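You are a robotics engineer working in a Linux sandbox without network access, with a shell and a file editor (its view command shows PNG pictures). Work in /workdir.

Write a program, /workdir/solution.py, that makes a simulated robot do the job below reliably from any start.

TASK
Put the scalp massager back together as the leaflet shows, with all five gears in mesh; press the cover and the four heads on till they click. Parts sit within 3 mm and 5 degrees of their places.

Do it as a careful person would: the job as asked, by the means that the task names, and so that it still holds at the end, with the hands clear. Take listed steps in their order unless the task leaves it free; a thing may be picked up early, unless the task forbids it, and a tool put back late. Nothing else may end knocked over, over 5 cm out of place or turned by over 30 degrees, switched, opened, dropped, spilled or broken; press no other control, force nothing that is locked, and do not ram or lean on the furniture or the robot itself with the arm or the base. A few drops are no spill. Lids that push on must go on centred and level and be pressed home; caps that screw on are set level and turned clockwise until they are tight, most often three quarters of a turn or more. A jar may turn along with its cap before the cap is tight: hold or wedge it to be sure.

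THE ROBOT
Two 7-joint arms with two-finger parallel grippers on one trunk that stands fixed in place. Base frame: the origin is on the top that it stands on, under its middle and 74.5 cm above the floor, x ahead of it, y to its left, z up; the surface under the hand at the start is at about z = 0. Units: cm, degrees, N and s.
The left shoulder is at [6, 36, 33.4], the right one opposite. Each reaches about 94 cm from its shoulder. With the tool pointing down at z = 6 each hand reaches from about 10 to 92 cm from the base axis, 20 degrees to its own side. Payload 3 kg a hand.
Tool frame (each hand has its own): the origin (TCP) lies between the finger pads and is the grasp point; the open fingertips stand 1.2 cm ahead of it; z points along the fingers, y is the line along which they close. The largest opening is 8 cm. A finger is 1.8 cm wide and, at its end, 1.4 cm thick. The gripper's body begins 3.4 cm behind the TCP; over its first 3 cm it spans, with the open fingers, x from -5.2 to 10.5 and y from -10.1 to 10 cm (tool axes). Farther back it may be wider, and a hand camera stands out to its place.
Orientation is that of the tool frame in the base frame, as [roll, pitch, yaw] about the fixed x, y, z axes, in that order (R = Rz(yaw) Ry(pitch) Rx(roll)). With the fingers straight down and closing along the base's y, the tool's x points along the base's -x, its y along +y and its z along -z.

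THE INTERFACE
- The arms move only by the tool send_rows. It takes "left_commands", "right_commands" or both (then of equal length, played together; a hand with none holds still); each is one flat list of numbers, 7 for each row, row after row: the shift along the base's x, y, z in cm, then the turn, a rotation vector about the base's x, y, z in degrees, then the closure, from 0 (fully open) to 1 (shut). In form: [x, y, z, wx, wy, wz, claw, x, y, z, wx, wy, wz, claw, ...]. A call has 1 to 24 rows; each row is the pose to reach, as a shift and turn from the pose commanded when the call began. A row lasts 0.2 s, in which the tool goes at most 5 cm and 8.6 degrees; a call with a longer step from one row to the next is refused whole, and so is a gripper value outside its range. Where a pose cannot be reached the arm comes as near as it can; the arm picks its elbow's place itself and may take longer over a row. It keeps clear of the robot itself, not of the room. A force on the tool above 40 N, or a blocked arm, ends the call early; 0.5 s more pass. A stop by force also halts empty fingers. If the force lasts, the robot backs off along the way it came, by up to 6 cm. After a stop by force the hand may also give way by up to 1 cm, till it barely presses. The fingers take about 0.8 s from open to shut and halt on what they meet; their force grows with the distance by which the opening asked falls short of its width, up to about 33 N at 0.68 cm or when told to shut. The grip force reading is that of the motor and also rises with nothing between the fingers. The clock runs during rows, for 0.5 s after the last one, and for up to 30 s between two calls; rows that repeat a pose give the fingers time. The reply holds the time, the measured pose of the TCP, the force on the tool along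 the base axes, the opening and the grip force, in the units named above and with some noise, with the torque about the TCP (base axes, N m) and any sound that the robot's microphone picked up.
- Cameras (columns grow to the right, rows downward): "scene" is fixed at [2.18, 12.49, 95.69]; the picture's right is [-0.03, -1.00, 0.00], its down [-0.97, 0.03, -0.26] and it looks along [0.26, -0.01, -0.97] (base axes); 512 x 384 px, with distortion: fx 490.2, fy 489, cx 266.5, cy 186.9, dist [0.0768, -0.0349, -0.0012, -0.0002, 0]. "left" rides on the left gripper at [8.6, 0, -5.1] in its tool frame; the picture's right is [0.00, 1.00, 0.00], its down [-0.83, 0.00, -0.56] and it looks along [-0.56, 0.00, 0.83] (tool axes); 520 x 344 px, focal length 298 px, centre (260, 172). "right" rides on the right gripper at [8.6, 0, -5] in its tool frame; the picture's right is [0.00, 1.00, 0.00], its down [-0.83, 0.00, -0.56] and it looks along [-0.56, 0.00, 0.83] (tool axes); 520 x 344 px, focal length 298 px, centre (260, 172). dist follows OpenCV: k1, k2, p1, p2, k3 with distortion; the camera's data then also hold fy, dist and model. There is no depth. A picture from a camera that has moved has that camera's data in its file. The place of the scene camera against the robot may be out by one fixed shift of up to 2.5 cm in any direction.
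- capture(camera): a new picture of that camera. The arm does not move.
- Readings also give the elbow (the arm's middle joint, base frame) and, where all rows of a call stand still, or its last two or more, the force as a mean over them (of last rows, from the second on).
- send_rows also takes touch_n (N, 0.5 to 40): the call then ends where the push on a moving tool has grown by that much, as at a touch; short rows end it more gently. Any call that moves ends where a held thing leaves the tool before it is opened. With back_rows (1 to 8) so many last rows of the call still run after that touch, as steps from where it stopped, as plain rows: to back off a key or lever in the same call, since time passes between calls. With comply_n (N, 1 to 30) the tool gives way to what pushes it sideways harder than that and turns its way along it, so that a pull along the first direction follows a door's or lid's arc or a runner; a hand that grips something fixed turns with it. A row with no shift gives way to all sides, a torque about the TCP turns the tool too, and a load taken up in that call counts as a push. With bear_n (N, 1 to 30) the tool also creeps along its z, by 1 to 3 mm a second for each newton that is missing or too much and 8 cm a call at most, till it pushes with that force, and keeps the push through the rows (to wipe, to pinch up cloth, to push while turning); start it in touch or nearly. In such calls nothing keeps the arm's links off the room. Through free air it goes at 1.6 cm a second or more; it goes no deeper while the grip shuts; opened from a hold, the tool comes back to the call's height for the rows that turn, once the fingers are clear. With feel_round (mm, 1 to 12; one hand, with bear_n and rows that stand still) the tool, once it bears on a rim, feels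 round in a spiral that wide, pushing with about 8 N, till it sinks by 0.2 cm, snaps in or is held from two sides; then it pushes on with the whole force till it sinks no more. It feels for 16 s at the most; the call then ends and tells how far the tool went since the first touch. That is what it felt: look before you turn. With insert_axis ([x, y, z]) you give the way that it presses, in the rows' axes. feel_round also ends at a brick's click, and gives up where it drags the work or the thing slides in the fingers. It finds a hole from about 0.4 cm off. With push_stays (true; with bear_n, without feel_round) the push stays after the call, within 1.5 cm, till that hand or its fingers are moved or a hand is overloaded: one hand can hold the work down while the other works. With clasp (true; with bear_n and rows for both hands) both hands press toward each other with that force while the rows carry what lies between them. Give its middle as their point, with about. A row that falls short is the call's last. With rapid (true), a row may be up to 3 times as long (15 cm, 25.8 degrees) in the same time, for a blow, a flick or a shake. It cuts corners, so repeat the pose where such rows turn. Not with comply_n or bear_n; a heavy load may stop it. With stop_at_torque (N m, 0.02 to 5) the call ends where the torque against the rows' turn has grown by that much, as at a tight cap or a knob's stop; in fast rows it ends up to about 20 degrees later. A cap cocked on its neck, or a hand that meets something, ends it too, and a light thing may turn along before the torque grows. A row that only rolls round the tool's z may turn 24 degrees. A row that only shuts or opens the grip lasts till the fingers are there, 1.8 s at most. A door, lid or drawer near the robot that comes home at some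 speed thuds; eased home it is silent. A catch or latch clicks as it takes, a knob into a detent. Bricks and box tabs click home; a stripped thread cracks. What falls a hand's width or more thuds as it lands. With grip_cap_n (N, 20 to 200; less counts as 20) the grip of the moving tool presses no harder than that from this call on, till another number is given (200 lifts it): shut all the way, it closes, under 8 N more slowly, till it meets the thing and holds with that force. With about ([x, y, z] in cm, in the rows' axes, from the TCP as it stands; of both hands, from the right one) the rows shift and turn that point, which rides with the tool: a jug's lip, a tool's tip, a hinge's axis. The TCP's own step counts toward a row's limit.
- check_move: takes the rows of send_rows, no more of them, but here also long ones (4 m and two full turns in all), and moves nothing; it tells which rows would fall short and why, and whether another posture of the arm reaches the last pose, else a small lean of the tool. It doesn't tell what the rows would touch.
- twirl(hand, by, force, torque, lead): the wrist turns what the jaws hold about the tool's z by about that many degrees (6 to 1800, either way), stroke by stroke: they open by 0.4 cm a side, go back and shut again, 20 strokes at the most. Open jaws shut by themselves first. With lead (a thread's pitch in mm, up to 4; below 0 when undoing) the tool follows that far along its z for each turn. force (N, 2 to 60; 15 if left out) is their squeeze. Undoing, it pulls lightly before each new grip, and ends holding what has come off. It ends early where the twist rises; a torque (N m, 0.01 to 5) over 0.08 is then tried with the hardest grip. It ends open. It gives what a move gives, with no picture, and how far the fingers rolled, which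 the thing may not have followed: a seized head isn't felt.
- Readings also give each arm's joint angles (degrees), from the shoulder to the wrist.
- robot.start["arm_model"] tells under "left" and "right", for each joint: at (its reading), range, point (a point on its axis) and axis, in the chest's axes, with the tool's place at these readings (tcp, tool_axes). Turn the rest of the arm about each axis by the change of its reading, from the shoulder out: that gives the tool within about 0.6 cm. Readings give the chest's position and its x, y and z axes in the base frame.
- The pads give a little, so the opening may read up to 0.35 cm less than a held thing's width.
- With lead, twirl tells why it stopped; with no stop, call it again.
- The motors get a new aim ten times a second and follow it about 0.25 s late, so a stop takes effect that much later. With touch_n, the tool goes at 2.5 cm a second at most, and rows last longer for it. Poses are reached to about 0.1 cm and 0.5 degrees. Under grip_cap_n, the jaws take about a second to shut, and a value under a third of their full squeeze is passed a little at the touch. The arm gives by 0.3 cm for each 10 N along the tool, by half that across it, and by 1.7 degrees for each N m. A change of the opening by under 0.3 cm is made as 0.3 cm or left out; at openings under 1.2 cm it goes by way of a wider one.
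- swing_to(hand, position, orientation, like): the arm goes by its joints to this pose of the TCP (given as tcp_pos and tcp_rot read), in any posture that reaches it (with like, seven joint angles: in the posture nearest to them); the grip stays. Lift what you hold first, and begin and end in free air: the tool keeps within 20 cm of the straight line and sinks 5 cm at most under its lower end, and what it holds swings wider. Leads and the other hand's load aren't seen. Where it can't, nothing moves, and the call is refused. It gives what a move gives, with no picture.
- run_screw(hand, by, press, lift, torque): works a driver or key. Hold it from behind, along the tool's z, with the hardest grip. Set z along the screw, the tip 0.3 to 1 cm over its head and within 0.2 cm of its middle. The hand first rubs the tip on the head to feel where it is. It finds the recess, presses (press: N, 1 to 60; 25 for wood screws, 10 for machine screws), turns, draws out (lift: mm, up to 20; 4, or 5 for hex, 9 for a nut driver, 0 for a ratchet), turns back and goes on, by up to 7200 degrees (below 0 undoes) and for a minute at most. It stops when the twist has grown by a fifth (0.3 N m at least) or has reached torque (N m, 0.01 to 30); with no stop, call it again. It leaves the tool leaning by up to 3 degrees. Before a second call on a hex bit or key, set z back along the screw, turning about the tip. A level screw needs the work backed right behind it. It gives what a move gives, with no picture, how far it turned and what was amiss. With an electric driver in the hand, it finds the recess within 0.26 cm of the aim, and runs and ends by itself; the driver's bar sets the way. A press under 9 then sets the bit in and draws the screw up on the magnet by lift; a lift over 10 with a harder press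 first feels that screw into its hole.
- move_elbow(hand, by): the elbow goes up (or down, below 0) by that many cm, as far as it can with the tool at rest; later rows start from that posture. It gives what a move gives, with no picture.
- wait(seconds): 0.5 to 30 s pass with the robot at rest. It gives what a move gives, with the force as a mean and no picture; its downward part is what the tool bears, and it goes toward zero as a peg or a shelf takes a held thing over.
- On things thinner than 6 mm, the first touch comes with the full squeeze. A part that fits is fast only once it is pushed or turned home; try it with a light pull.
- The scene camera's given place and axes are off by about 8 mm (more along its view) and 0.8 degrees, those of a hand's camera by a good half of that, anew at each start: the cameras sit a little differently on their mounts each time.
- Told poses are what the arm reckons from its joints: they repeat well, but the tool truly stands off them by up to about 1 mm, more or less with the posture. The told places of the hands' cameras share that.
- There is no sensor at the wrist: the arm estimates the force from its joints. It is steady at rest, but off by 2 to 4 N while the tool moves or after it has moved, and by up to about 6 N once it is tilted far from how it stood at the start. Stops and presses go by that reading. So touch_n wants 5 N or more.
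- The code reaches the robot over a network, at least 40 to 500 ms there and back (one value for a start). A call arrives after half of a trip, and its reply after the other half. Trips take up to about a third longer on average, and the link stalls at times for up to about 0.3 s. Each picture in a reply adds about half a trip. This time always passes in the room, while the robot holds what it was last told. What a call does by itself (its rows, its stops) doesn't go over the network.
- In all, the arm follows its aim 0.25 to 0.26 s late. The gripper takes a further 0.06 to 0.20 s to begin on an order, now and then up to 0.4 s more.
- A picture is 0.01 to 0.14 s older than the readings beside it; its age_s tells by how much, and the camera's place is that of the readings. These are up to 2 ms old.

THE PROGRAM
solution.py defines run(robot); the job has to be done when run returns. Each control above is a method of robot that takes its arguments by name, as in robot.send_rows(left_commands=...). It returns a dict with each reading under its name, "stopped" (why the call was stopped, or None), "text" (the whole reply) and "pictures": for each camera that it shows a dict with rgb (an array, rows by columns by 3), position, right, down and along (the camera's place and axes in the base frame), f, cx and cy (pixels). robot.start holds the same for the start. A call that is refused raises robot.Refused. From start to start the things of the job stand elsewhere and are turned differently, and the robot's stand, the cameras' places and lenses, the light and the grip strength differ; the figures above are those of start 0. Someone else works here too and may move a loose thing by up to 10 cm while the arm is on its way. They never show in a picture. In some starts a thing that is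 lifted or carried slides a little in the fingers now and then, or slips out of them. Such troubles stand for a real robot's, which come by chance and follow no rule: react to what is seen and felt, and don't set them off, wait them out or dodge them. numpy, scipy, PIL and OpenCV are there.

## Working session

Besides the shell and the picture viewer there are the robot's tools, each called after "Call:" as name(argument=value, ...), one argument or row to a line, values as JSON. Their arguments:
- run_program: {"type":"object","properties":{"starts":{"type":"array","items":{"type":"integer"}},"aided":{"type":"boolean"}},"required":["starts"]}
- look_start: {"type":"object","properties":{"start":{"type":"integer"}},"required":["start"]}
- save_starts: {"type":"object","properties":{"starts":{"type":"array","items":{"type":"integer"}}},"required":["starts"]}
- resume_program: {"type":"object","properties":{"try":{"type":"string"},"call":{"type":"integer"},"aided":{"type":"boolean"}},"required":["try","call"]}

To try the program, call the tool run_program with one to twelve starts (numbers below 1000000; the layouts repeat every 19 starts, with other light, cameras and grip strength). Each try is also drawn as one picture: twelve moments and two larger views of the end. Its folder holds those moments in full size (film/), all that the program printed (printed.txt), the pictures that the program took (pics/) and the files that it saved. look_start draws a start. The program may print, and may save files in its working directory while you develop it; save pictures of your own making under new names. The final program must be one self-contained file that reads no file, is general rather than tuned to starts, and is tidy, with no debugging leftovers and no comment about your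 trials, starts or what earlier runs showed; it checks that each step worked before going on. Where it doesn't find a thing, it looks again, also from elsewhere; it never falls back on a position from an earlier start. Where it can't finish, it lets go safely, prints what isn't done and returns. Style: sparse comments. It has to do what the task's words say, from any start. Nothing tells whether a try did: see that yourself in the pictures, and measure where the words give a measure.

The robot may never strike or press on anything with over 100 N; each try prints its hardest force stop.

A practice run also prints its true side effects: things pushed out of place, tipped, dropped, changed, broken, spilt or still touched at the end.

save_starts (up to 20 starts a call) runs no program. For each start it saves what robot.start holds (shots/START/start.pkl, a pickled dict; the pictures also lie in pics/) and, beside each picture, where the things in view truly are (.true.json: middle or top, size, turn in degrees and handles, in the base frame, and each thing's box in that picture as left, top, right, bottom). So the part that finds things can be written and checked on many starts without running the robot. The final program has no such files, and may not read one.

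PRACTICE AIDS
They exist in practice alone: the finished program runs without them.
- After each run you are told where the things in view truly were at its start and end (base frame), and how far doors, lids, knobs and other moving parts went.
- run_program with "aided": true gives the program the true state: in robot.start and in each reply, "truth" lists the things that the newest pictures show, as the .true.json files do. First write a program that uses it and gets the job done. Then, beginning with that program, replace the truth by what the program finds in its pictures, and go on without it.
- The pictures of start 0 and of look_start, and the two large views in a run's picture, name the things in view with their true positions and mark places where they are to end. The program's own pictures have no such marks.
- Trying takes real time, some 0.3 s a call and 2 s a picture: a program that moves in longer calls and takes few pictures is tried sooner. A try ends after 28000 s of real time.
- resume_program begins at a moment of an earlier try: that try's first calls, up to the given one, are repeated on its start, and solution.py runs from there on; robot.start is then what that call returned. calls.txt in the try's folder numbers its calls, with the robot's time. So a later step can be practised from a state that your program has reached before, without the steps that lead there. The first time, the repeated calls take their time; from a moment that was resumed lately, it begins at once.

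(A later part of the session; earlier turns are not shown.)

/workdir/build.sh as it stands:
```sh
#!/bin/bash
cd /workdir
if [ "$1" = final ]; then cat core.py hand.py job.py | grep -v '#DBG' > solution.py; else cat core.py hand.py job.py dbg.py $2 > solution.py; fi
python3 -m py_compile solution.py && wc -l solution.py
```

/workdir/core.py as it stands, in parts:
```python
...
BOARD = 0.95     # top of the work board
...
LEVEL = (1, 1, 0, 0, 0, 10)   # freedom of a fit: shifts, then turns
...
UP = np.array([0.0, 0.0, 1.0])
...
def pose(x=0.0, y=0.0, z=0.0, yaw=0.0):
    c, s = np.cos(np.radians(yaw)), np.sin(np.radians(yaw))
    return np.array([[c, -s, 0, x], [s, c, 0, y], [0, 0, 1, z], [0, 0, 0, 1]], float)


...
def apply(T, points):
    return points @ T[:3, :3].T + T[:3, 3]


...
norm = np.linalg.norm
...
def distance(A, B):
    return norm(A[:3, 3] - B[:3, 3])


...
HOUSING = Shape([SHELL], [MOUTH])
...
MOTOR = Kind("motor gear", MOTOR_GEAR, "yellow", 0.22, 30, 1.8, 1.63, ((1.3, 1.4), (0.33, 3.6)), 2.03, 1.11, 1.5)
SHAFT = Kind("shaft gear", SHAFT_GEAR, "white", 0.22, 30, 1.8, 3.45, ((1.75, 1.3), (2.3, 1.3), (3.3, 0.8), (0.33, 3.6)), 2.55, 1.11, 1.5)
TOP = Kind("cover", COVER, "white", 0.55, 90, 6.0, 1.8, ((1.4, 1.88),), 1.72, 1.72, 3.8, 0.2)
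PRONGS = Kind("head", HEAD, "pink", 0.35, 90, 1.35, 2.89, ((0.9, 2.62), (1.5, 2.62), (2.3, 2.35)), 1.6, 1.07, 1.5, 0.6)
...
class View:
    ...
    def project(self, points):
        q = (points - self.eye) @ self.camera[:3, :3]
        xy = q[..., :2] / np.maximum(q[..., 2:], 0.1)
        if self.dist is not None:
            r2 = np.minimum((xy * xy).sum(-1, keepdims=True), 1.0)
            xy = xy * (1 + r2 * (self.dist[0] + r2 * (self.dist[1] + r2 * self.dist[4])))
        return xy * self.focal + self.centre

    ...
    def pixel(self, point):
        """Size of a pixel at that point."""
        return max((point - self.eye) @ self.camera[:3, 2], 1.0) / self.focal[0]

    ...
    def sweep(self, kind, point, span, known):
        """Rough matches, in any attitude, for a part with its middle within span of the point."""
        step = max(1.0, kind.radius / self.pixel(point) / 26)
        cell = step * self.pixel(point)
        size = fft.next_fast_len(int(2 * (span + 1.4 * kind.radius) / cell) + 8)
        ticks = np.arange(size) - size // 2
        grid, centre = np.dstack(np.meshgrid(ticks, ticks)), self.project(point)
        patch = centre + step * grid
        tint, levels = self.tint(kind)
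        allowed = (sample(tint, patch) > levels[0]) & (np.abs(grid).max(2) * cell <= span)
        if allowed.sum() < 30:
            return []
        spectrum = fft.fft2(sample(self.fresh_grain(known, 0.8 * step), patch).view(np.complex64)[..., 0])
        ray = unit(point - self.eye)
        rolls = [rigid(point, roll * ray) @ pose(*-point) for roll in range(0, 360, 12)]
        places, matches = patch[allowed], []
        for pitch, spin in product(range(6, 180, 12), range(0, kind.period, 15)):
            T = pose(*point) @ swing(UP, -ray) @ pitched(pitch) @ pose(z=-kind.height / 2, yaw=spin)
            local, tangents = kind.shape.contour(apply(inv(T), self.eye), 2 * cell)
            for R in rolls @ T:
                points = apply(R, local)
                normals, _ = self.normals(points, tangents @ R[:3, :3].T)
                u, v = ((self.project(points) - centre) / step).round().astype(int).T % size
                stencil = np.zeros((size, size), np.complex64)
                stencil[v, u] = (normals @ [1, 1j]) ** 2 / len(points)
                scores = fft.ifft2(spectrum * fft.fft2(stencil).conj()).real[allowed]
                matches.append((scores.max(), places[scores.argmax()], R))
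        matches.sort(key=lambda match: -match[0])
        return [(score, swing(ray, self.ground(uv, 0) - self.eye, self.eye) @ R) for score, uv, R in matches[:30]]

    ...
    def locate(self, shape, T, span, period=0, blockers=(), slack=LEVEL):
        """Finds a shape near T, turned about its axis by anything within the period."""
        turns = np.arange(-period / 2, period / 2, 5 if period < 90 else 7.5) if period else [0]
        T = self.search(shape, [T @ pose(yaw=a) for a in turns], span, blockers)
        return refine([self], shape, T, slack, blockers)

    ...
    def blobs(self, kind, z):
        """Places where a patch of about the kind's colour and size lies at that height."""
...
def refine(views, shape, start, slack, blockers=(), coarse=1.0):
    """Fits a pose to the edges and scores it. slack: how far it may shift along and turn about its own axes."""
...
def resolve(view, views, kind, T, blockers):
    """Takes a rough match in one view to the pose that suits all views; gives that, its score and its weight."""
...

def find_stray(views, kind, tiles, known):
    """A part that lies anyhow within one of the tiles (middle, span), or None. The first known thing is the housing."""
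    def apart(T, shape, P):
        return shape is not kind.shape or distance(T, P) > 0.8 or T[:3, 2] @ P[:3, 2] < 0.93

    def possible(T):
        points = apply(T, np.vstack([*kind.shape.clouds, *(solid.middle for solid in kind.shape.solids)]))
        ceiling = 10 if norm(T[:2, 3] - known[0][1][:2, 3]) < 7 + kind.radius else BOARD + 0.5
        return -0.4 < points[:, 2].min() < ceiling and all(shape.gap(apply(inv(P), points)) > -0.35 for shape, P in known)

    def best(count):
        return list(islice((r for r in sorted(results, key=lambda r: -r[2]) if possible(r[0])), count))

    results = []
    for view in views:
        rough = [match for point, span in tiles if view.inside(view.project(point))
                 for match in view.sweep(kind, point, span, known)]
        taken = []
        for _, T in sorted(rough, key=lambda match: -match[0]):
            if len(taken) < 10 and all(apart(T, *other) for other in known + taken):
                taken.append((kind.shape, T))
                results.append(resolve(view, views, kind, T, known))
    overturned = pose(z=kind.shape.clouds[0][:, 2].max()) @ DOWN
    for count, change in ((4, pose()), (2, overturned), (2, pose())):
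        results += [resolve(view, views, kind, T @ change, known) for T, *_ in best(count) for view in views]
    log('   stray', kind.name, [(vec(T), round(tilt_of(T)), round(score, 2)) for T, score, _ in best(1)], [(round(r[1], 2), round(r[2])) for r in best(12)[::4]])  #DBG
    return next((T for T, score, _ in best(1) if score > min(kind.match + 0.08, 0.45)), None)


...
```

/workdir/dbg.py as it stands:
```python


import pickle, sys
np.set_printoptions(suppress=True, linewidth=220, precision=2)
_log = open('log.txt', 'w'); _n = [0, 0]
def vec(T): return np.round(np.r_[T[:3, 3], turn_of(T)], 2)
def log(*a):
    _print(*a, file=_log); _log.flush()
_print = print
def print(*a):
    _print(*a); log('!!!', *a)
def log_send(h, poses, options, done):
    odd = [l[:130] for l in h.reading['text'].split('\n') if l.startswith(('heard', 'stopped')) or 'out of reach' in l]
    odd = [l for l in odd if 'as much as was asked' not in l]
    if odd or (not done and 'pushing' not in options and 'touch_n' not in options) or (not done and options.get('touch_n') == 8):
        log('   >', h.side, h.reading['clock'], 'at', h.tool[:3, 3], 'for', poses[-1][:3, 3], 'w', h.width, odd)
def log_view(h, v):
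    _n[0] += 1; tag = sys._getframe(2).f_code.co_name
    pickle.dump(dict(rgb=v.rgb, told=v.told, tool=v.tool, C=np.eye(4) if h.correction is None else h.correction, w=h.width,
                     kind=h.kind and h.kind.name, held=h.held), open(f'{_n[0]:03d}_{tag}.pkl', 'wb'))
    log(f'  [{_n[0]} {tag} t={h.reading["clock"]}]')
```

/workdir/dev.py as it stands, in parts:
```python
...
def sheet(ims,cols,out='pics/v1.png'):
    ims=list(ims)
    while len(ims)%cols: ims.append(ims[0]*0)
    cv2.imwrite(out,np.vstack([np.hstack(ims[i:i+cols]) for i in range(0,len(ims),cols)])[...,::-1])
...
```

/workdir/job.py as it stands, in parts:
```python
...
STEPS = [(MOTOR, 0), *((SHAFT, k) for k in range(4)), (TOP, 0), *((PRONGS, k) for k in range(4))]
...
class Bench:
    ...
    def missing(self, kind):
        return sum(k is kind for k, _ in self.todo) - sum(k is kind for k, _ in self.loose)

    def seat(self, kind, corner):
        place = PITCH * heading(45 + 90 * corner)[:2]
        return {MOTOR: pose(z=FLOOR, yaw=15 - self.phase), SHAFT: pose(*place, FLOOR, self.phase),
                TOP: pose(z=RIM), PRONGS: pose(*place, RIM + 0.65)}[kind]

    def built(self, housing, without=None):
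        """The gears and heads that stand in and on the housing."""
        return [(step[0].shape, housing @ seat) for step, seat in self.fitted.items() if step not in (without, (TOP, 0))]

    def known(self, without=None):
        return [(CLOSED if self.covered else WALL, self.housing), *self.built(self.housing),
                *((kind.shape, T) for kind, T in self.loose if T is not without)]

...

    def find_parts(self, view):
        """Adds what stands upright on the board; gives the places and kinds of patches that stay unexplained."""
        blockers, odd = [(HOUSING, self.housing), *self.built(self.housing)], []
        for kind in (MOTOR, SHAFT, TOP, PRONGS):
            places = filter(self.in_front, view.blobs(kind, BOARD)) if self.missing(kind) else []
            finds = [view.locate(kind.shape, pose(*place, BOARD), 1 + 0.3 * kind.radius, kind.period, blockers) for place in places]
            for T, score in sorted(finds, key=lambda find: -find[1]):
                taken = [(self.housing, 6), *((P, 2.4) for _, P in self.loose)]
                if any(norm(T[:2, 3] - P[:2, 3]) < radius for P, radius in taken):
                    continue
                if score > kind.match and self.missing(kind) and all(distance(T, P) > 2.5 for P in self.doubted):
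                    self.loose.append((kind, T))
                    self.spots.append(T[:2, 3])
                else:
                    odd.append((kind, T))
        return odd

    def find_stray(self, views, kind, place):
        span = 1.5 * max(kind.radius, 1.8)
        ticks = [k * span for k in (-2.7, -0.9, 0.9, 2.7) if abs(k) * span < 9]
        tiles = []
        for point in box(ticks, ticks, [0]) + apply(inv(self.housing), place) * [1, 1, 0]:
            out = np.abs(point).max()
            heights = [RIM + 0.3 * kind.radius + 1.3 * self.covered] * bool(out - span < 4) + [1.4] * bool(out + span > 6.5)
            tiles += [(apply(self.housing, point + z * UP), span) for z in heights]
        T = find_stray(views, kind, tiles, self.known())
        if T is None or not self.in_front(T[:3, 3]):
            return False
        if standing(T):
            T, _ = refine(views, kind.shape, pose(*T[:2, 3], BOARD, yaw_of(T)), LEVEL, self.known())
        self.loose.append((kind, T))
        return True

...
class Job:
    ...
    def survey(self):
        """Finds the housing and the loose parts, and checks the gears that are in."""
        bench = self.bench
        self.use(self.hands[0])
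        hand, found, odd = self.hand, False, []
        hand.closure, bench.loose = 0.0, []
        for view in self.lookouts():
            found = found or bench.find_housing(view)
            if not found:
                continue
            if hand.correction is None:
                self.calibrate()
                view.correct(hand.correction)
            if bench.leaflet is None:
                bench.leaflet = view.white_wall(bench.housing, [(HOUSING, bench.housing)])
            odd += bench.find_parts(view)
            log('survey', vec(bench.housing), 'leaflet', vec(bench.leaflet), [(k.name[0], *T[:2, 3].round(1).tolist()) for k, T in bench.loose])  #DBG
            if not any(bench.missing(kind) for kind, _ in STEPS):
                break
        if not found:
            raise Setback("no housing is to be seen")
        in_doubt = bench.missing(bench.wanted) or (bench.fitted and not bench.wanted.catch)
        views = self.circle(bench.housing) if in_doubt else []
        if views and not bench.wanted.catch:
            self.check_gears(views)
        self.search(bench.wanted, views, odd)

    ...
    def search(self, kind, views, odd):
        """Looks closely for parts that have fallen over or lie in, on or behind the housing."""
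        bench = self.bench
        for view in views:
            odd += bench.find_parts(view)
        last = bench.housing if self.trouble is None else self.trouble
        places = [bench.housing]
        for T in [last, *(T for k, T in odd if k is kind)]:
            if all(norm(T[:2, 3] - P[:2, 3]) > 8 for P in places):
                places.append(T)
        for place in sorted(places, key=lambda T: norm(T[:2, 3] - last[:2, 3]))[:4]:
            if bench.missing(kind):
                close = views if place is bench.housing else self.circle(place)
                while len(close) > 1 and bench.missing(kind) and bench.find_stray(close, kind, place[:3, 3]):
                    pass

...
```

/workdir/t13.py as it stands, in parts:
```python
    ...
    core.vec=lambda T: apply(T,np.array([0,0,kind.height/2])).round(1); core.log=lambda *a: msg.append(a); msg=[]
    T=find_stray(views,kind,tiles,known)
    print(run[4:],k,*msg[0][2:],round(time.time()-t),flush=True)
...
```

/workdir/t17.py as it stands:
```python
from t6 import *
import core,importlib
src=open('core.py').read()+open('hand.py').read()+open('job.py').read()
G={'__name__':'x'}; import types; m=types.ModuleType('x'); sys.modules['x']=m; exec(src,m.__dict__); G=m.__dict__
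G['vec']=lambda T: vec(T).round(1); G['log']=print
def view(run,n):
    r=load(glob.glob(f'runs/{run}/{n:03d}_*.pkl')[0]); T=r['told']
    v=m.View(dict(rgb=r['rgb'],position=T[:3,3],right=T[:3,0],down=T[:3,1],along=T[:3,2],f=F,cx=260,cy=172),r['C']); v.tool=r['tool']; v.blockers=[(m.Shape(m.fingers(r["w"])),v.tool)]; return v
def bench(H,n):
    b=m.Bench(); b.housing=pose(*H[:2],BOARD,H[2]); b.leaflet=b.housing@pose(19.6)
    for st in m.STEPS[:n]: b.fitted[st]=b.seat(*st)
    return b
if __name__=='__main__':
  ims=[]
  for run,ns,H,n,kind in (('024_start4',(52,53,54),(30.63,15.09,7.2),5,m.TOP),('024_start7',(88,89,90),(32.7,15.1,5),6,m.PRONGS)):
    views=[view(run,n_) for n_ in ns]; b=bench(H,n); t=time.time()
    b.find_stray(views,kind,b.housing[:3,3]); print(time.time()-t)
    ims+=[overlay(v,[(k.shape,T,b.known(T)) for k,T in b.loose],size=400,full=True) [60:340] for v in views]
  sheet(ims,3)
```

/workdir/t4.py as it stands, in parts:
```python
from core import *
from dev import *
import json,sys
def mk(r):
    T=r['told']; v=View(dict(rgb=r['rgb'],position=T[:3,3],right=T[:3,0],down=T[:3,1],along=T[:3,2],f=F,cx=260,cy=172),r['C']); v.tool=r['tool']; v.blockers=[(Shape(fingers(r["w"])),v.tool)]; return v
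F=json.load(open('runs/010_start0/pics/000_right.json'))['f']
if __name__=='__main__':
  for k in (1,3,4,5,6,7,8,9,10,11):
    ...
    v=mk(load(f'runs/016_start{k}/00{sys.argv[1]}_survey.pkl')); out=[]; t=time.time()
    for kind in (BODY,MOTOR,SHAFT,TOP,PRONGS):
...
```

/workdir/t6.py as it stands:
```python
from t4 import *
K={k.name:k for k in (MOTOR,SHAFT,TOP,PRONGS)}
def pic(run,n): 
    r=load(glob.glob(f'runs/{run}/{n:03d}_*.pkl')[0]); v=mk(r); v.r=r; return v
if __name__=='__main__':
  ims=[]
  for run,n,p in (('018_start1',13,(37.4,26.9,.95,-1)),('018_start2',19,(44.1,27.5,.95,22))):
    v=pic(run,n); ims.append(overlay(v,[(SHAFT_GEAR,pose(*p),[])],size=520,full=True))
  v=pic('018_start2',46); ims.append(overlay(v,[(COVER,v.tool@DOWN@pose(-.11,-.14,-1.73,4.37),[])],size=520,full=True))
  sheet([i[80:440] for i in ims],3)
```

```bash
cd /workdir && python3 - <<'E'
def rep(a,b):
    global s
    assert s.count(a)==1,(s.count(a),a)
    s=s.replace(a,b)
s=open('core.py').read()
rep('''        if allowed.sum() < 30:
''','''        for T in (T for shape, T in known if shape is kind.shape):
            allowed &= norm(patch - self.project(apply(T, kind.height / 2 * UP)), axis=2) * self.pixel(T[:3, 3]) > 0.8
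        if allowed.sum() < 30:
''')
rep("(normals @ [1, 1j]) ** 2 / len(points)","(normals @ [1, 1j]) ** 2 / np.sqrt(len(points))")
rep('''def find_stray(views, kind, tiles, known):
    """A part that lies anyhow within one of the tiles (middle, span), or None. The first known thing is the housing."""
    def apart(T, shape, P):
        return shape is not kind.shape or distance(T, P) > 0.8 or T[:3, 2] @ P[:3, 2] < 0.93

''','''def find_stray(views, kind, tiles, seats, known):
    """A part that lies anyhow in one of the tiles (middle, span) or on a seat, or None. The first known thing is the housing."""
''')
rep('''        taken = []
        for _, T in sorted(rough, key=lambda match: -match[0]):
            if len(taken) < 10 and all(apart(T, *other) for other in known + taken):
                taken.append((kind.shape, T))
                results.append(resolve(view, views, kind, T, known))
''','''        taken = []
        for _, T in sorted(rough, key=lambda match: -match[0]):
            if len(taken) < 10 and all(distance(T, P) > 0.8 or T[:3, 2] @ P[:3, 2] < 0.93 for P in taken):
                taken.append(T)
        results += [resolve(view, views, kind, T, known) for T in taken + seats]
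''')
rep("score > min(kind.match + 0.08, 0.45)","score > kind.match + 0.09")
open('core.py','w').write(s)
s=open('job.py').read()
rep('''        T = find_stray(views, kind, tiles, self.known())
''','''        seats = [self.housing @ pose(z=0.5) @ self.seat(*step) for step in self.todo if step[0] is kind]
        log_stray(self, views, kind, place)  #DBG
        T = find_stray(views, kind, tiles, seats, self.known())
''')
a=s.index('    def find_parts(self'); b=s.index('    def find_stray(self')
s=s[:a]+'''    def find_parts(self, views):
        """Adds what stands upright on the board; gives the places and kinds of patches that stay unexplained."""
        blockers, odd = [(HOUSING, self.housing), *self.built(self.housing)], []
        doubted = [(self.housing, 11.5), *((P, 2.5) for P in self.doubted)] if len(views) < 2 else []
        for kind, view in product((MOTOR, SHAFT, TOP, PRONGS), views):
            places = filter(self.in_front, view.blobs(kind, BOARD)) if self.missing(kind) else []
            finds = [view.locate(kind.shape, pose(*place, BOARD), 1 + 0.3 * kind.radius, kind.period, blockers) for place in places]
            if len(views) > 1:
                finds = [refine(views, kind.shape, T, LEVEL, blockers) for T, _ in finds]
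            for T, score in sorted(finds, key=lambda find: -find[1]):
                if any(distance(T, P) < radius for P, radius in [(self.housing, 6), *((P, 2.4) for _, P in self.loose)]):
                    continue
                if score > kind.match + 0.1 * (len(views) > 1) and self.missing(kind) and all(distance(T, P) > radius for P, radius in doubted):
                    self.loose.append((kind, T))
                    self.spots.append(T[:2, 3])
                else:
                    odd.append((kind, T))
                log('      part', kind.name, T[:2, 3].round(1), round(score, 2), len(views), bool(self.loose) and self.loose[-1][1] is T)  #DBG
        return odd

'''+s[b:]
rep("odd += bench.find_parts(view)\n            log","odd += bench.find_parts([view])\n            log")
rep('''        for view in views:
            odd += bench.find_parts(view)
''','''        odd += bench.find_parts(views)
''')
open('job.py','w').write(s)
s=open('dbg.py').read()
s=s.replace("    log(f'  [{_n[0]}","    v.n = _n[0]\n    log(f'  [{_n[0]}")
s+='''def log_stray(b, views, kind, place):
    pickle.dump(dict(H=b.housing, leaflet=b.leaflet, fitted={STEPS.index(k): v for k, v in b.fitted.items()}, loose=[(k.name, T) for k, T in b.loose], phase=b.phase,
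                     views=[v.n for v in views], kind=kind.name, place=place), open(f'stray_{_n[0]:03d}_{len(b.loose)}_{views[0].n}.pkl', 'wb'))
'''
open('dbg.py','w').write(s)
E
sed -i 's/find_stray(views,kind,tiles,known)/find_stray(views,kind,tiles,[],known[len(fit):len(fit)+1]+known[:len(fit)]+known[len(fit)+1:])/' t13.py
sed -i "s/G\['log'\]=print/G['log']=print; G['log_stray']=lambda *a:0/; s/(88,89,90),(32.7/(85,86,87),(32.7/" t17.py
export OMP_NUM_THREADS=1 OPENBLAS_NUM_THREADS=1; (python3 t13.py '021_start[14]' pics/v1.png > o1.txt 2>&1 &  (python3 t13.py '021_start[679]' pics/v2.png; python3 t17.py) > o2.txt 2>&1; wait); cat o1.txt o2.txt | cut -c1-150
```

```text
start10 0 [(array([30.2, 15.6,  5.6]), 116, 0.54)] [(0.54, 14), (0.54, 14), (0.54, 14)] 30
start10 1 [(array([32.2, 18.6,  7. ]), 45, 0.44)] [(0.44, 11), (0.44, 11), (0.44, 11)] 35
start10 2 [(array([31.6, 11.9,  7.8]), 126, 0.18)] [(0.18, 5), (0.22, 5), (0.21, 4)] 39
start11 0 [(array([30.7, 12.9,  5.6]), 116, 0.52)] [(0.52, 14), (0.52, 14), (0.52, 14)] 34
start11 1 [(array([33.8, 12.9,  5.6]), 116, 0.53)] [(0.53, 14), (0.53, 14), (0.53, 14)] 39
start4 0 [(array([28.2, 16.1,  5.6]), 118, 0.56)] [(0.56, 14), (0.56, 14), (0.56, 14)] 31
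start4 1 [(array([29.8, 12. ,  6.1]), 99, 0.43)] [(0.43, 11), (0.43, 11), (0.42, 11)] 35
start4 2 [(array([32.9, 15.6,  7.1]), 136, 0.22)] [(0.22, 6), (0.2, 5), (0.19, 5)] 37
start6 0 [(array([32.7,  3.4,  2.8]), 104, 0.28)] [(0.28, 5), (0.26, 5), (0.17, 4)] 26
start6 1 [(array([28.4,  7.3,  5.6]), 117, 0.5)] [(0.5, 13), (0.5, 13), (0.5, 13)] 28
start6 2 [(array([33.2, 12.8,  6.4]), 86, 0.47)] [(0.47, 12), (0.47, 12), (0.47, 12)] 32
start7 0 [(array([32.8, 10.9,  7.9]), 90, 0.61)] [(0.61, 15), (0.61, 15), (0.6, 15)] 28
start7 1 [(array([29.4, 14.6,  8.1]), 0, 0.67)] [(0.67, 18), (0.67, 18), (0.67, 18)] 36
start7 2 [(array([32.9,  7.9,  2.4]), 0, 0.57)] [(0.57, 13), (0.57, 13), (0.57, 13)] 40
start9 0 [(array([31.4, 20.2,  8.5]), 52, 0.22)] [(0.22, 6), (0.16, 5), (0.15, 4)] 27
start9 1 [(array([31.1, 16.5,  6.5]), 82, 0.51)] [(0.51, 14), (0.51, 14), (0.51, 14)] 29
start9 2 [(array([28.3, 13.7,  5.6]), 117, 0.53)] [(0.53, 14), (0.53, 14), (0.53, 14)] 33
   stray cover [(array([30.7, 15.1,  6.4,  0.6, -0. ,  7. ]), 1, 0.88)] [(0.88, 33), (0.88, 33), (0.88, 33)]
47.319823026657104
   stray head [(array([34.1, 10.2,  6.6, -0.2,  0.1,  4.9]), 0, 0.61)] [(0.61, 15), (0.6, 15), (0.6, 15)]
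30.614768028259277
```

```bash
cd /workdir && cat > t18.py <<'E'
from t6 import *
import re
ims=[]
for run,k in (('021_start10',2),('021_start4',2),('021_start6',0),('021_start9',0)):
    L=open(f'runs/{run}/log.txt').read().split('\n'); idx=[i for i,l in enumerate(L) if l.startswith('DROP')][k]
    ns=[int(x.split('[')[1].split()[0]) for x in L[idx+1:idx+8] if 'run t=' in x][:3]; print(L[idx][:80])
    ims+=[cv2.resize(np.ascontiguousarray(pic(run,n).rgb[::-1,::-1][20:280,90:430]),None,fx=1.15,fy=1.15,interpolation=cv2.INTER_CUBIC) for n in ns]
sheet(ims,3)
E
python3 t18.py
```

```text
DROP shaft gear [32.34 14.58  0.95  0.    0.    3.14] [('motor gear', [0.0, 0.0,
DROP shaft gear [30.68 15.08  0.95  0.    0.    7.1 ] [('motor gear', [0.0, 0.0,
DROP shaft gear [31.2   9.64  0.95  0.   -0.    8.86] [('motor gear', [0.0, 0.0,
DROP shaft gear [31.4  15.14  0.95  0.    0.    5.72] [('motor gear', [0.0, 0.0,
```

View /workdir/pics/v1.png

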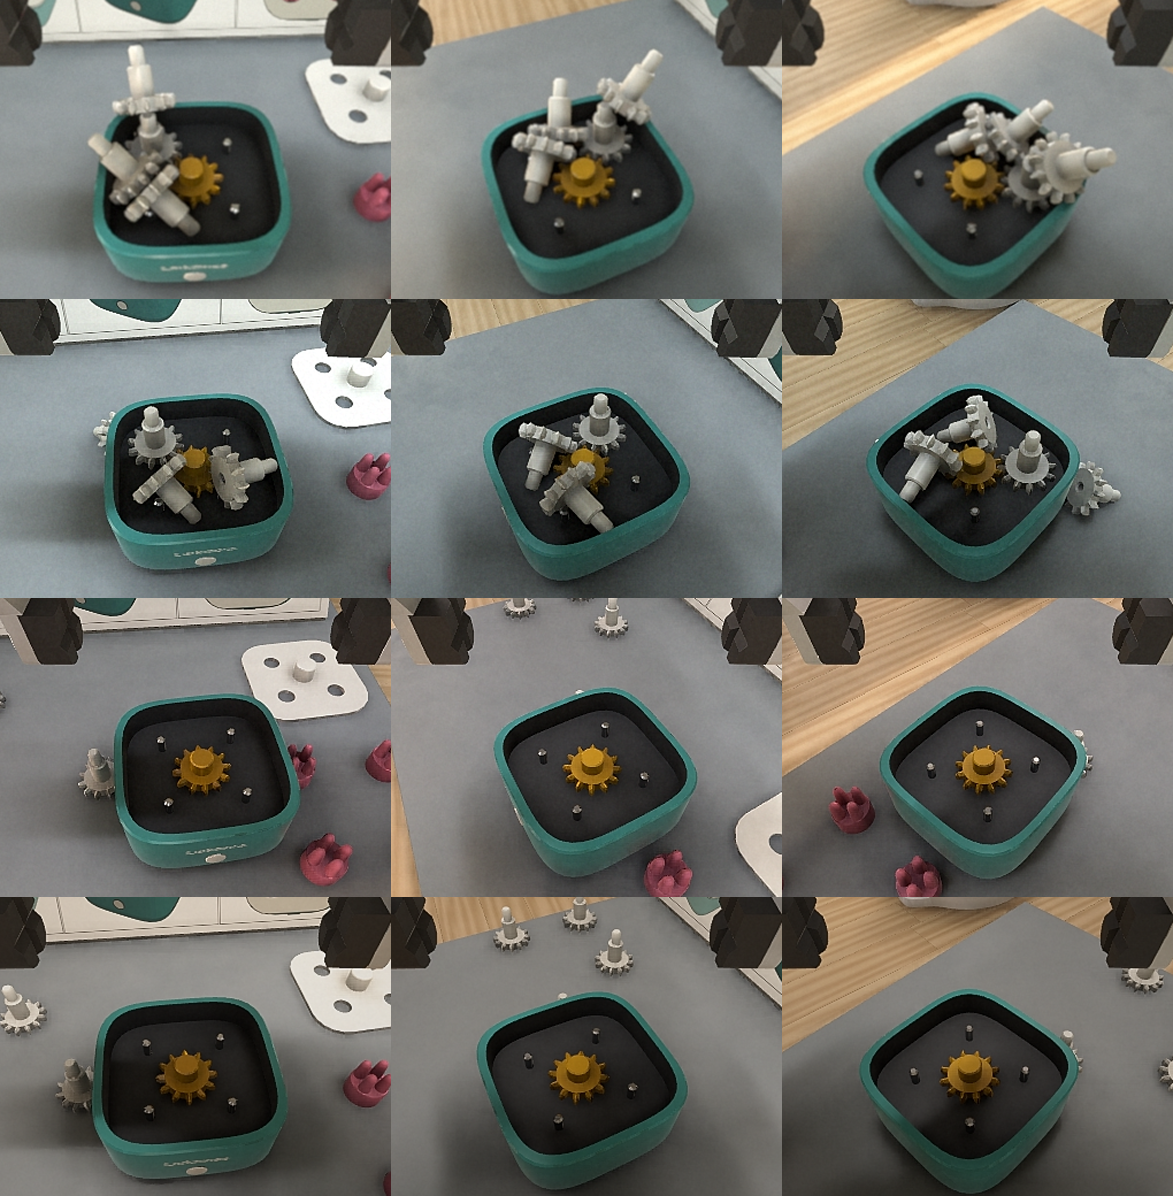

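```bash
cd /workdir && python3 - <<'E'
def rep(a,b):
    global s
    assert s.count(a)==1,(s.count(a),a)
    s=s.replace(a,b)
s=open('job.py').read()
rep('''        for T in [last, *(T for k, T in odd if k is kind)]:
            if all(norm(T[:2, 3] - P[:2, 3]) > 8 for P in places):
                places.append(T)
        for place in sorted(places, key=lambda T: norm(T[:2, 3] - last[:2, 3]))[:4]:
''','''        beside = [bench.housing @ pose(yaw=a) @ pose(8.5) for a in range(0, 360, 90)]
        for group in ([last], [T for k, T in odd if k is kind], beside):
            for T in sorted(group, key=lambda T: distance(T, last)):
                if all(norm(T[:2, 3] - P[:2, 3]) > 6 for P in places):
                    places.append(T)
        for place in places[:8]:
''')
open('job.py','w').write(s)
E
cat > cfg.py <<'E'
SEED=1; GROUPS=[[0,1,2],[3,4]]; STOP=6
E
cat cfg.py inj.py > x.py; ./build.sh dev x.py
```

```text
1352 solution.py
```

Call:
run_program(
  starts=[1,3,8,10,12],
)

```text
start 1: the program ran to its end; ended at 567 s after 363 calls; force stops 0; side effects: ms head2 is still touched; picture: runs/025_start1/film.png
truly, at the start (base frame, cm): scalp massager middle [35.2, 14.4, 3.6], turned -91.0 degrees; motor gear middle [29.4, 26.0, 1.7], turned -84.0 degrees; shaft gear middle [37.4, 26.9, 2.7], turned -91.0 degrees; shaft gear middle [37.5, 34.4, 2.7], turned -80.0 degrees; shaft gear middle [44.9, 26.8, 2.7], turned -69.0 degrees; shaft gear middle [45.0, 34.3, 2.7], turned -58.0 degrees; gear cover middle [45.5, -1.8, 1.8], turned -87.0 degrees; massage head middle [28.0, 2.0, 2.3], turned -91.0 degrees; massage head middle [27.9, -5.0, 2.3], turned -71.0 degrees; massage head middle [35.0, 1.9, 2.3], turned -51.0 degrees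; massage head middle [34.9, -5.1, 2.3], turned -31.0 degrees; leaflet middle [64.1, 13.9, 14.2], turned -91.0 degrees; work board middle [47.7, 14.2, 0.5], turned -91.0 degrees
truly, at the end (base frame, cm): scalp massager middle [35.2, 14.6, 3.6], turned -91.0 degrees; shaft gear middle [32.9, 16.9, 6.3], turned -124.0 degrees; shaft gear middle [32.8, 12.3, 6.3], turned -93.0 degrees; shaft gear middle [37.5, 16.8, 6.3], turned -35.0 degrees; shaft gear middle [37.4, 12.2, 6.3], turned 177.0 degrees; gear cover middle [35.2, 14.6, 7.2], turned -91.0 degrees; massage head middle [28.0, 2.0, 2.3], turned -91.0 degrees; massage head middle [27.9, -5.0, 2.3], turned -71.0 degrees; massage head middle [35.0, 1.9, 2.3], turned -50.0 degrees; massage head middle [34.9, -5.1, 2.3], turned -31.0 degrees; work board middle [47.7, 14.2, 0.5], turned -91.0 degrees; leaflet middle [64.1, 13.9, 14.2], turned -91.0 degrees
Trying again: the shaft gear is not where it was.
Trying again: INJECTED shaft gear 1 at 0.0.
Trying again: INJECTED shaft gear 4 at 5.8.
assembled up to stop

start 3: the program ran to its end; ended at 458 s after 300 calls; force stops 0; side effects: ms head2 is still touched; picture: runs/025_start3/film.png
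truly, at the start (base frame, cm): scalp massager middle [34.6, 14.4, 3.6], turned -92.0 degrees; motor gear middle [29.0, 26.1, 1.7], turned -85.0 degrees; shaft gear middle [37.0, 26.9, 2.7], turned -92.0 degrees; shaft gear middle [37.3, 34.4, 2.7], turned -81.0 degrees; shaft gear middle [44.5, 26.6, 2.7], turned -70.0 degrees; shaft gear middle [44.8, 34.1, 2.7], turned -59.0 degrees; gear cover middle [44.6, -1.9, 1.8], turned -88.0 degrees; massage head middle [27.2, 2.2, 2.3], turned -92.0 degrees; massage head middle [27.0, -4.8, 2.3], turned -72.0 degrees; massage head middle [34.2, 1.9, 2.3], turned -52.0 degrees; massage head middle [34.0, -5.1, 2.3], turned -32.0 degrees; leaflet middle [63.5, 13.5, 14.2], turned -92.0 degrees; work board middle [47.1, 14.0, 0.5], turned -92.0 degrees
truly, at the end (base frame, cm): scalp massager middle [34.6, 14.6, 3.6], turned -92.0 degrees; shaft gear middle [37.0, 16.8, 6.3], turned -90.0 degrees; shaft gear middle [32.2, 12.4, 6.3], turned -92.0 degrees; shaft gear middle [32.4, 17.0, 6.3], turned -33.0 degrees; shaft gear middle [36.7, 12.2, 6.3], turned 28.0 degrees; gear cover middle [34.6, 14.6, 7.2], turned -93.0 degrees; massage head middle [27.2, 2.2, 2.3], turned -92.0 degrees; massage head middle [27.0, -4.8, 2.3], turned -72.0 degrees; massage head middle [34.3, 1.9, 2.3], turned -52.0 degrees; massage head middle [34.0, -5.1, 2.3], turned -32.0 degrees; work board middle [47.1, 14.0, 0.5], turned -92.0 degrees; leaflet middle [63.5, 13.5, 14.2], turned -92.0 degrees
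Trying again: INJECTED shaft gear 1 at 6.5.
Trying again: INJECTED shaft gear 4 at 3.2.
assembled up to stop

start 8: the program ran to its end; ended at 489 s after 318 calls; force stops 0; side effects: ms head2 is still touched; picture: runs/025_start8/film.png
truly, at the start (base frame, cm): scalp massager middle [34.3, 14.3, 3.6], turned -91.0 degrees; motor gear middle [28.4, 25.9, 1.7], turned -84.0 degrees; shaft gear middle [36.4, 26.8, 2.7], turned -91.0 degrees; shaft gear middle [36.5, 34.3, 2.7], turned -80.0 degrees; shaft gear middle [43.9, 26.7, 2.7], turned -69.0 degrees; shaft gear middle [44.0, 34.2, 2.7], turned -58.0 degrees; gear cover middle [44.5, -1.8, 1.8], turned -87.0 degrees; massage head middle [27.1, 1.9, 2.3], turned -91.0 degrees; massage head middle [27.0, -5.1, 2.3], turned -71.0 degrees; massage head middle [34.1, 1.8, 2.3], turned -51.0 degrees; massage head middle [34.0, -5.2, 2.3], turned -31.0 degrees; leaflet middle [63.1, 13.9, 14.2], turned -91.0 degrees; work board middle [46.8, 14.1, 0.5], turned -91.0 degrees
truly, at the end (base frame, cm): scalp massager middle [34.3, 14.4, 3.6], turned -91.0 degrees; shaft gear middle [36.7, 16.7, 6.3], turned -92.0 degrees; shaft gear middle [32.0, 12.1, 6.3], turned -93.0 degrees; shaft gear middle [32.1, 16.7, 6.3], turned -33.0 degrees; shaft gear middle [36.6, 12.1, 6.3], turned -58.0 degrees; gear cover middle [34.3, 14.4, 7.2], turned -91.0 degrees; massage head middle [27.1, 1.9, 2.3], turned -91.0 degrees; massage head middle [27.0, -5.1, 2.3], turned -71.0 degrees; massage head middle [34.1, 1.8, 2.3], turned -51.0 degrees; massage head middle [34.0, -5.2, 2.3], turned -31.0 degrees; work board middle [46.8, 14.1, 0.5], turned -91.0 degrees; leaflet middle [63.1, 13.9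, 14.2], turned -91.0 degrees
Trying again: the motor gear is not where it was.
Trying again: the motor gear is not seen to sit well in the fingers.
Trying again: INJECTED motor gear 0 at 1.9.
Trying again: INJECTED shaft gear 4 at 0.0.
assembled up to stop

start 10: the program ran to its end; ended at 1450 s after 697 calls; force stops 0; side effects: none; picture: runs/025_start10/film.png
truly, at the start (base frame, cm): scalp massager middle [32.4, 14.5, 3.6], turned -87.0 degrees; motor gear middle [25.9, 25.7, 1.7], turned -80.0 degrees; shaft gear middle [33.8, 27.1, 2.7], turned -87.0 degrees; shaft gear middle [33.5, 34.6, 2.7], turned -76.0 degrees; shaft gear middle [41.3, 27.5, 2.7], turned -65.0 degrees; shaft gear middle [40.9, 34.9, 2.7], turned -54.0 degrees; gear cover middle [43.7, -1.0, 1.8], turned -83.0 degrees; massage head middle [26.1, 1.7, 2.3], turned -87.0 degrees; massage head middle [26.4, -5.3, 2.3], turned -67.0 degrees; massage head middle [33.1, 2.0, 2.3], turned -47.0 degrees; massage head middle [33.4, -5.0, 2.3], turned -27.0 degrees; leaflet middle [61.3, 15.9, 14.2], turned -87.0 degrees; work board middle [44.9, 15.1, 0.5], turned -87.0 degrees
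truly, at the end (base frame, cm): scalp massager middle [32.5, 14.6, 3.6], turned -87.0 degrees; motor gear middle [32.5, 14.6, 5.3], turned 109.0 degrees; shaft gear middle [34.7, 17.0, 6.3], turned -85.0 degrees; shaft gear middle [35.0, 35.0, 2.0], turned 149.0 degrees; shaft gear middle [30.0, 16.7, 6.3], turned -26.0 degrees; shaft gear middle [37.2, 30.9, 2.7], turned -105.0 degrees; gear cover middle [43.7, -1.0, 1.8], turned -83.0 degrees; massage head middle [26.1, 1.7, 2.3], turned -87.0 degrees; massage head middle [26.4, -5.3, 2.3], turned -67.0 degrees; massage head middle [33.1, 2.0, 2.3], turned -47.0 degrees; massage head middle [33.4, -5.0, 2.3], turned -27.0 degrees; work board middle [44.9, 15.1, 0.5], turned -87.0 degrees; leaflet middle [61.3, 15.9, 14.2], turned -87.0 degrees
Trying again: INJECTED motor gear 0 at 8.2.
Trying again: the motor gear is not seen to sit well in the fingers.
Trying again: INJECTED shaft gear 3 at 1.9.
Trying again: the shaft gear has turned too far in the fingers.
Trying again: the fingers met something on their way to the shaft gear.
Trying again: the shaft gear is not where it was.
Trying again: the fingers did not close on the shaft gear.
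Trying again: the shaft gear is not where it was.
Not in place: shaft gear, shaft gear, cover, head, head, head, head

start 12: the program ran to its end; ended at 1429 s after 650 calls; force stops 0; side effects: ms head2 is still touched; picture: runs/025_start12/film.png
truly, at the start (base frame, cm): scalp massager middle [35.8, 14.3, 3.6], turned -90.0 degrees; motor gear middle [29.7, 25.8, 1.7], turned -83.0 degrees; shaft gear middle [37.7, 26.8, 2.7], turned -90.0 degrees; shaft gear middle [37.7, 34.3, 2.7], turned -79.0 degrees; shaft gear middle [45.2, 26.9, 2.7], turned -68.0 degrees; shaft gear middle [45.2, 34.4, 2.7], turned -57.0 degrees; gear cover middle [46.3, -1.6, 1.8], turned -86.0 degrees; massage head middle [28.8, 1.8, 2.3], turned -90.0 degrees; massage head middle [28.9, -5.2, 2.3], turned -70.0 degrees; massage head middle [35.8, 1.8, 2.3], turned -50.0 degrees; massage head middle [35.9, -5.2, 2.3], turned -30.0 degrees; leaflet middle [64.7, 14.4, 14.2], turned -90.0 degrees; work board middle [48.3, 14.4, 0.5], turned -90.0 degrees
truly, at the end (base frame, cm): scalp massager middle [35.8, 14.4, 3.6], turned -89.0 degrees; motor gear middle [35.8, 14.4, 5.3], turned 76.0 degrees; shaft gear middle [38.1, 16.7, 6.3], turned -87.0 degrees; shaft gear middle [33.5, 12.1, 6.3], turned 4.0 degrees; shaft gear middle [33.5, 16.6, 6.3], turned -26.0 degrees; shaft gear middle [38.1, 12.1, 6.3], turned -58.0 degrees; gear cover middle [35.8, 14.4, 7.2], turned -90.0 degrees; massage head middle [28.8, 1.8, 2.3], turned -90.0 degrees; massage head middle [28.9, -5.2, 2.3], turned -70.0 degrees; massage head middle [35.8, 1.8, 2.4], turned -50.0 degrees; massage head middle [35.9, -5.2, 2.3], turned -30.0 degrees; work board middle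 [48.3, 14.4, 0.5], turned -90.0 degrees; leaflet middle [64.7, 14.4, 14.2], turned -90.0 degrees
Trying again: INJECTED shaft gear 1 at 0.0.
Trying again: INJECTED shaft gear 3 at 8.1.
Trying again: the shaft gear is not where it was.
Trying again: the shaft gear is not where it was.
Trying again: the shaft gear slipped out of the fingers.
assembled up to stop
```

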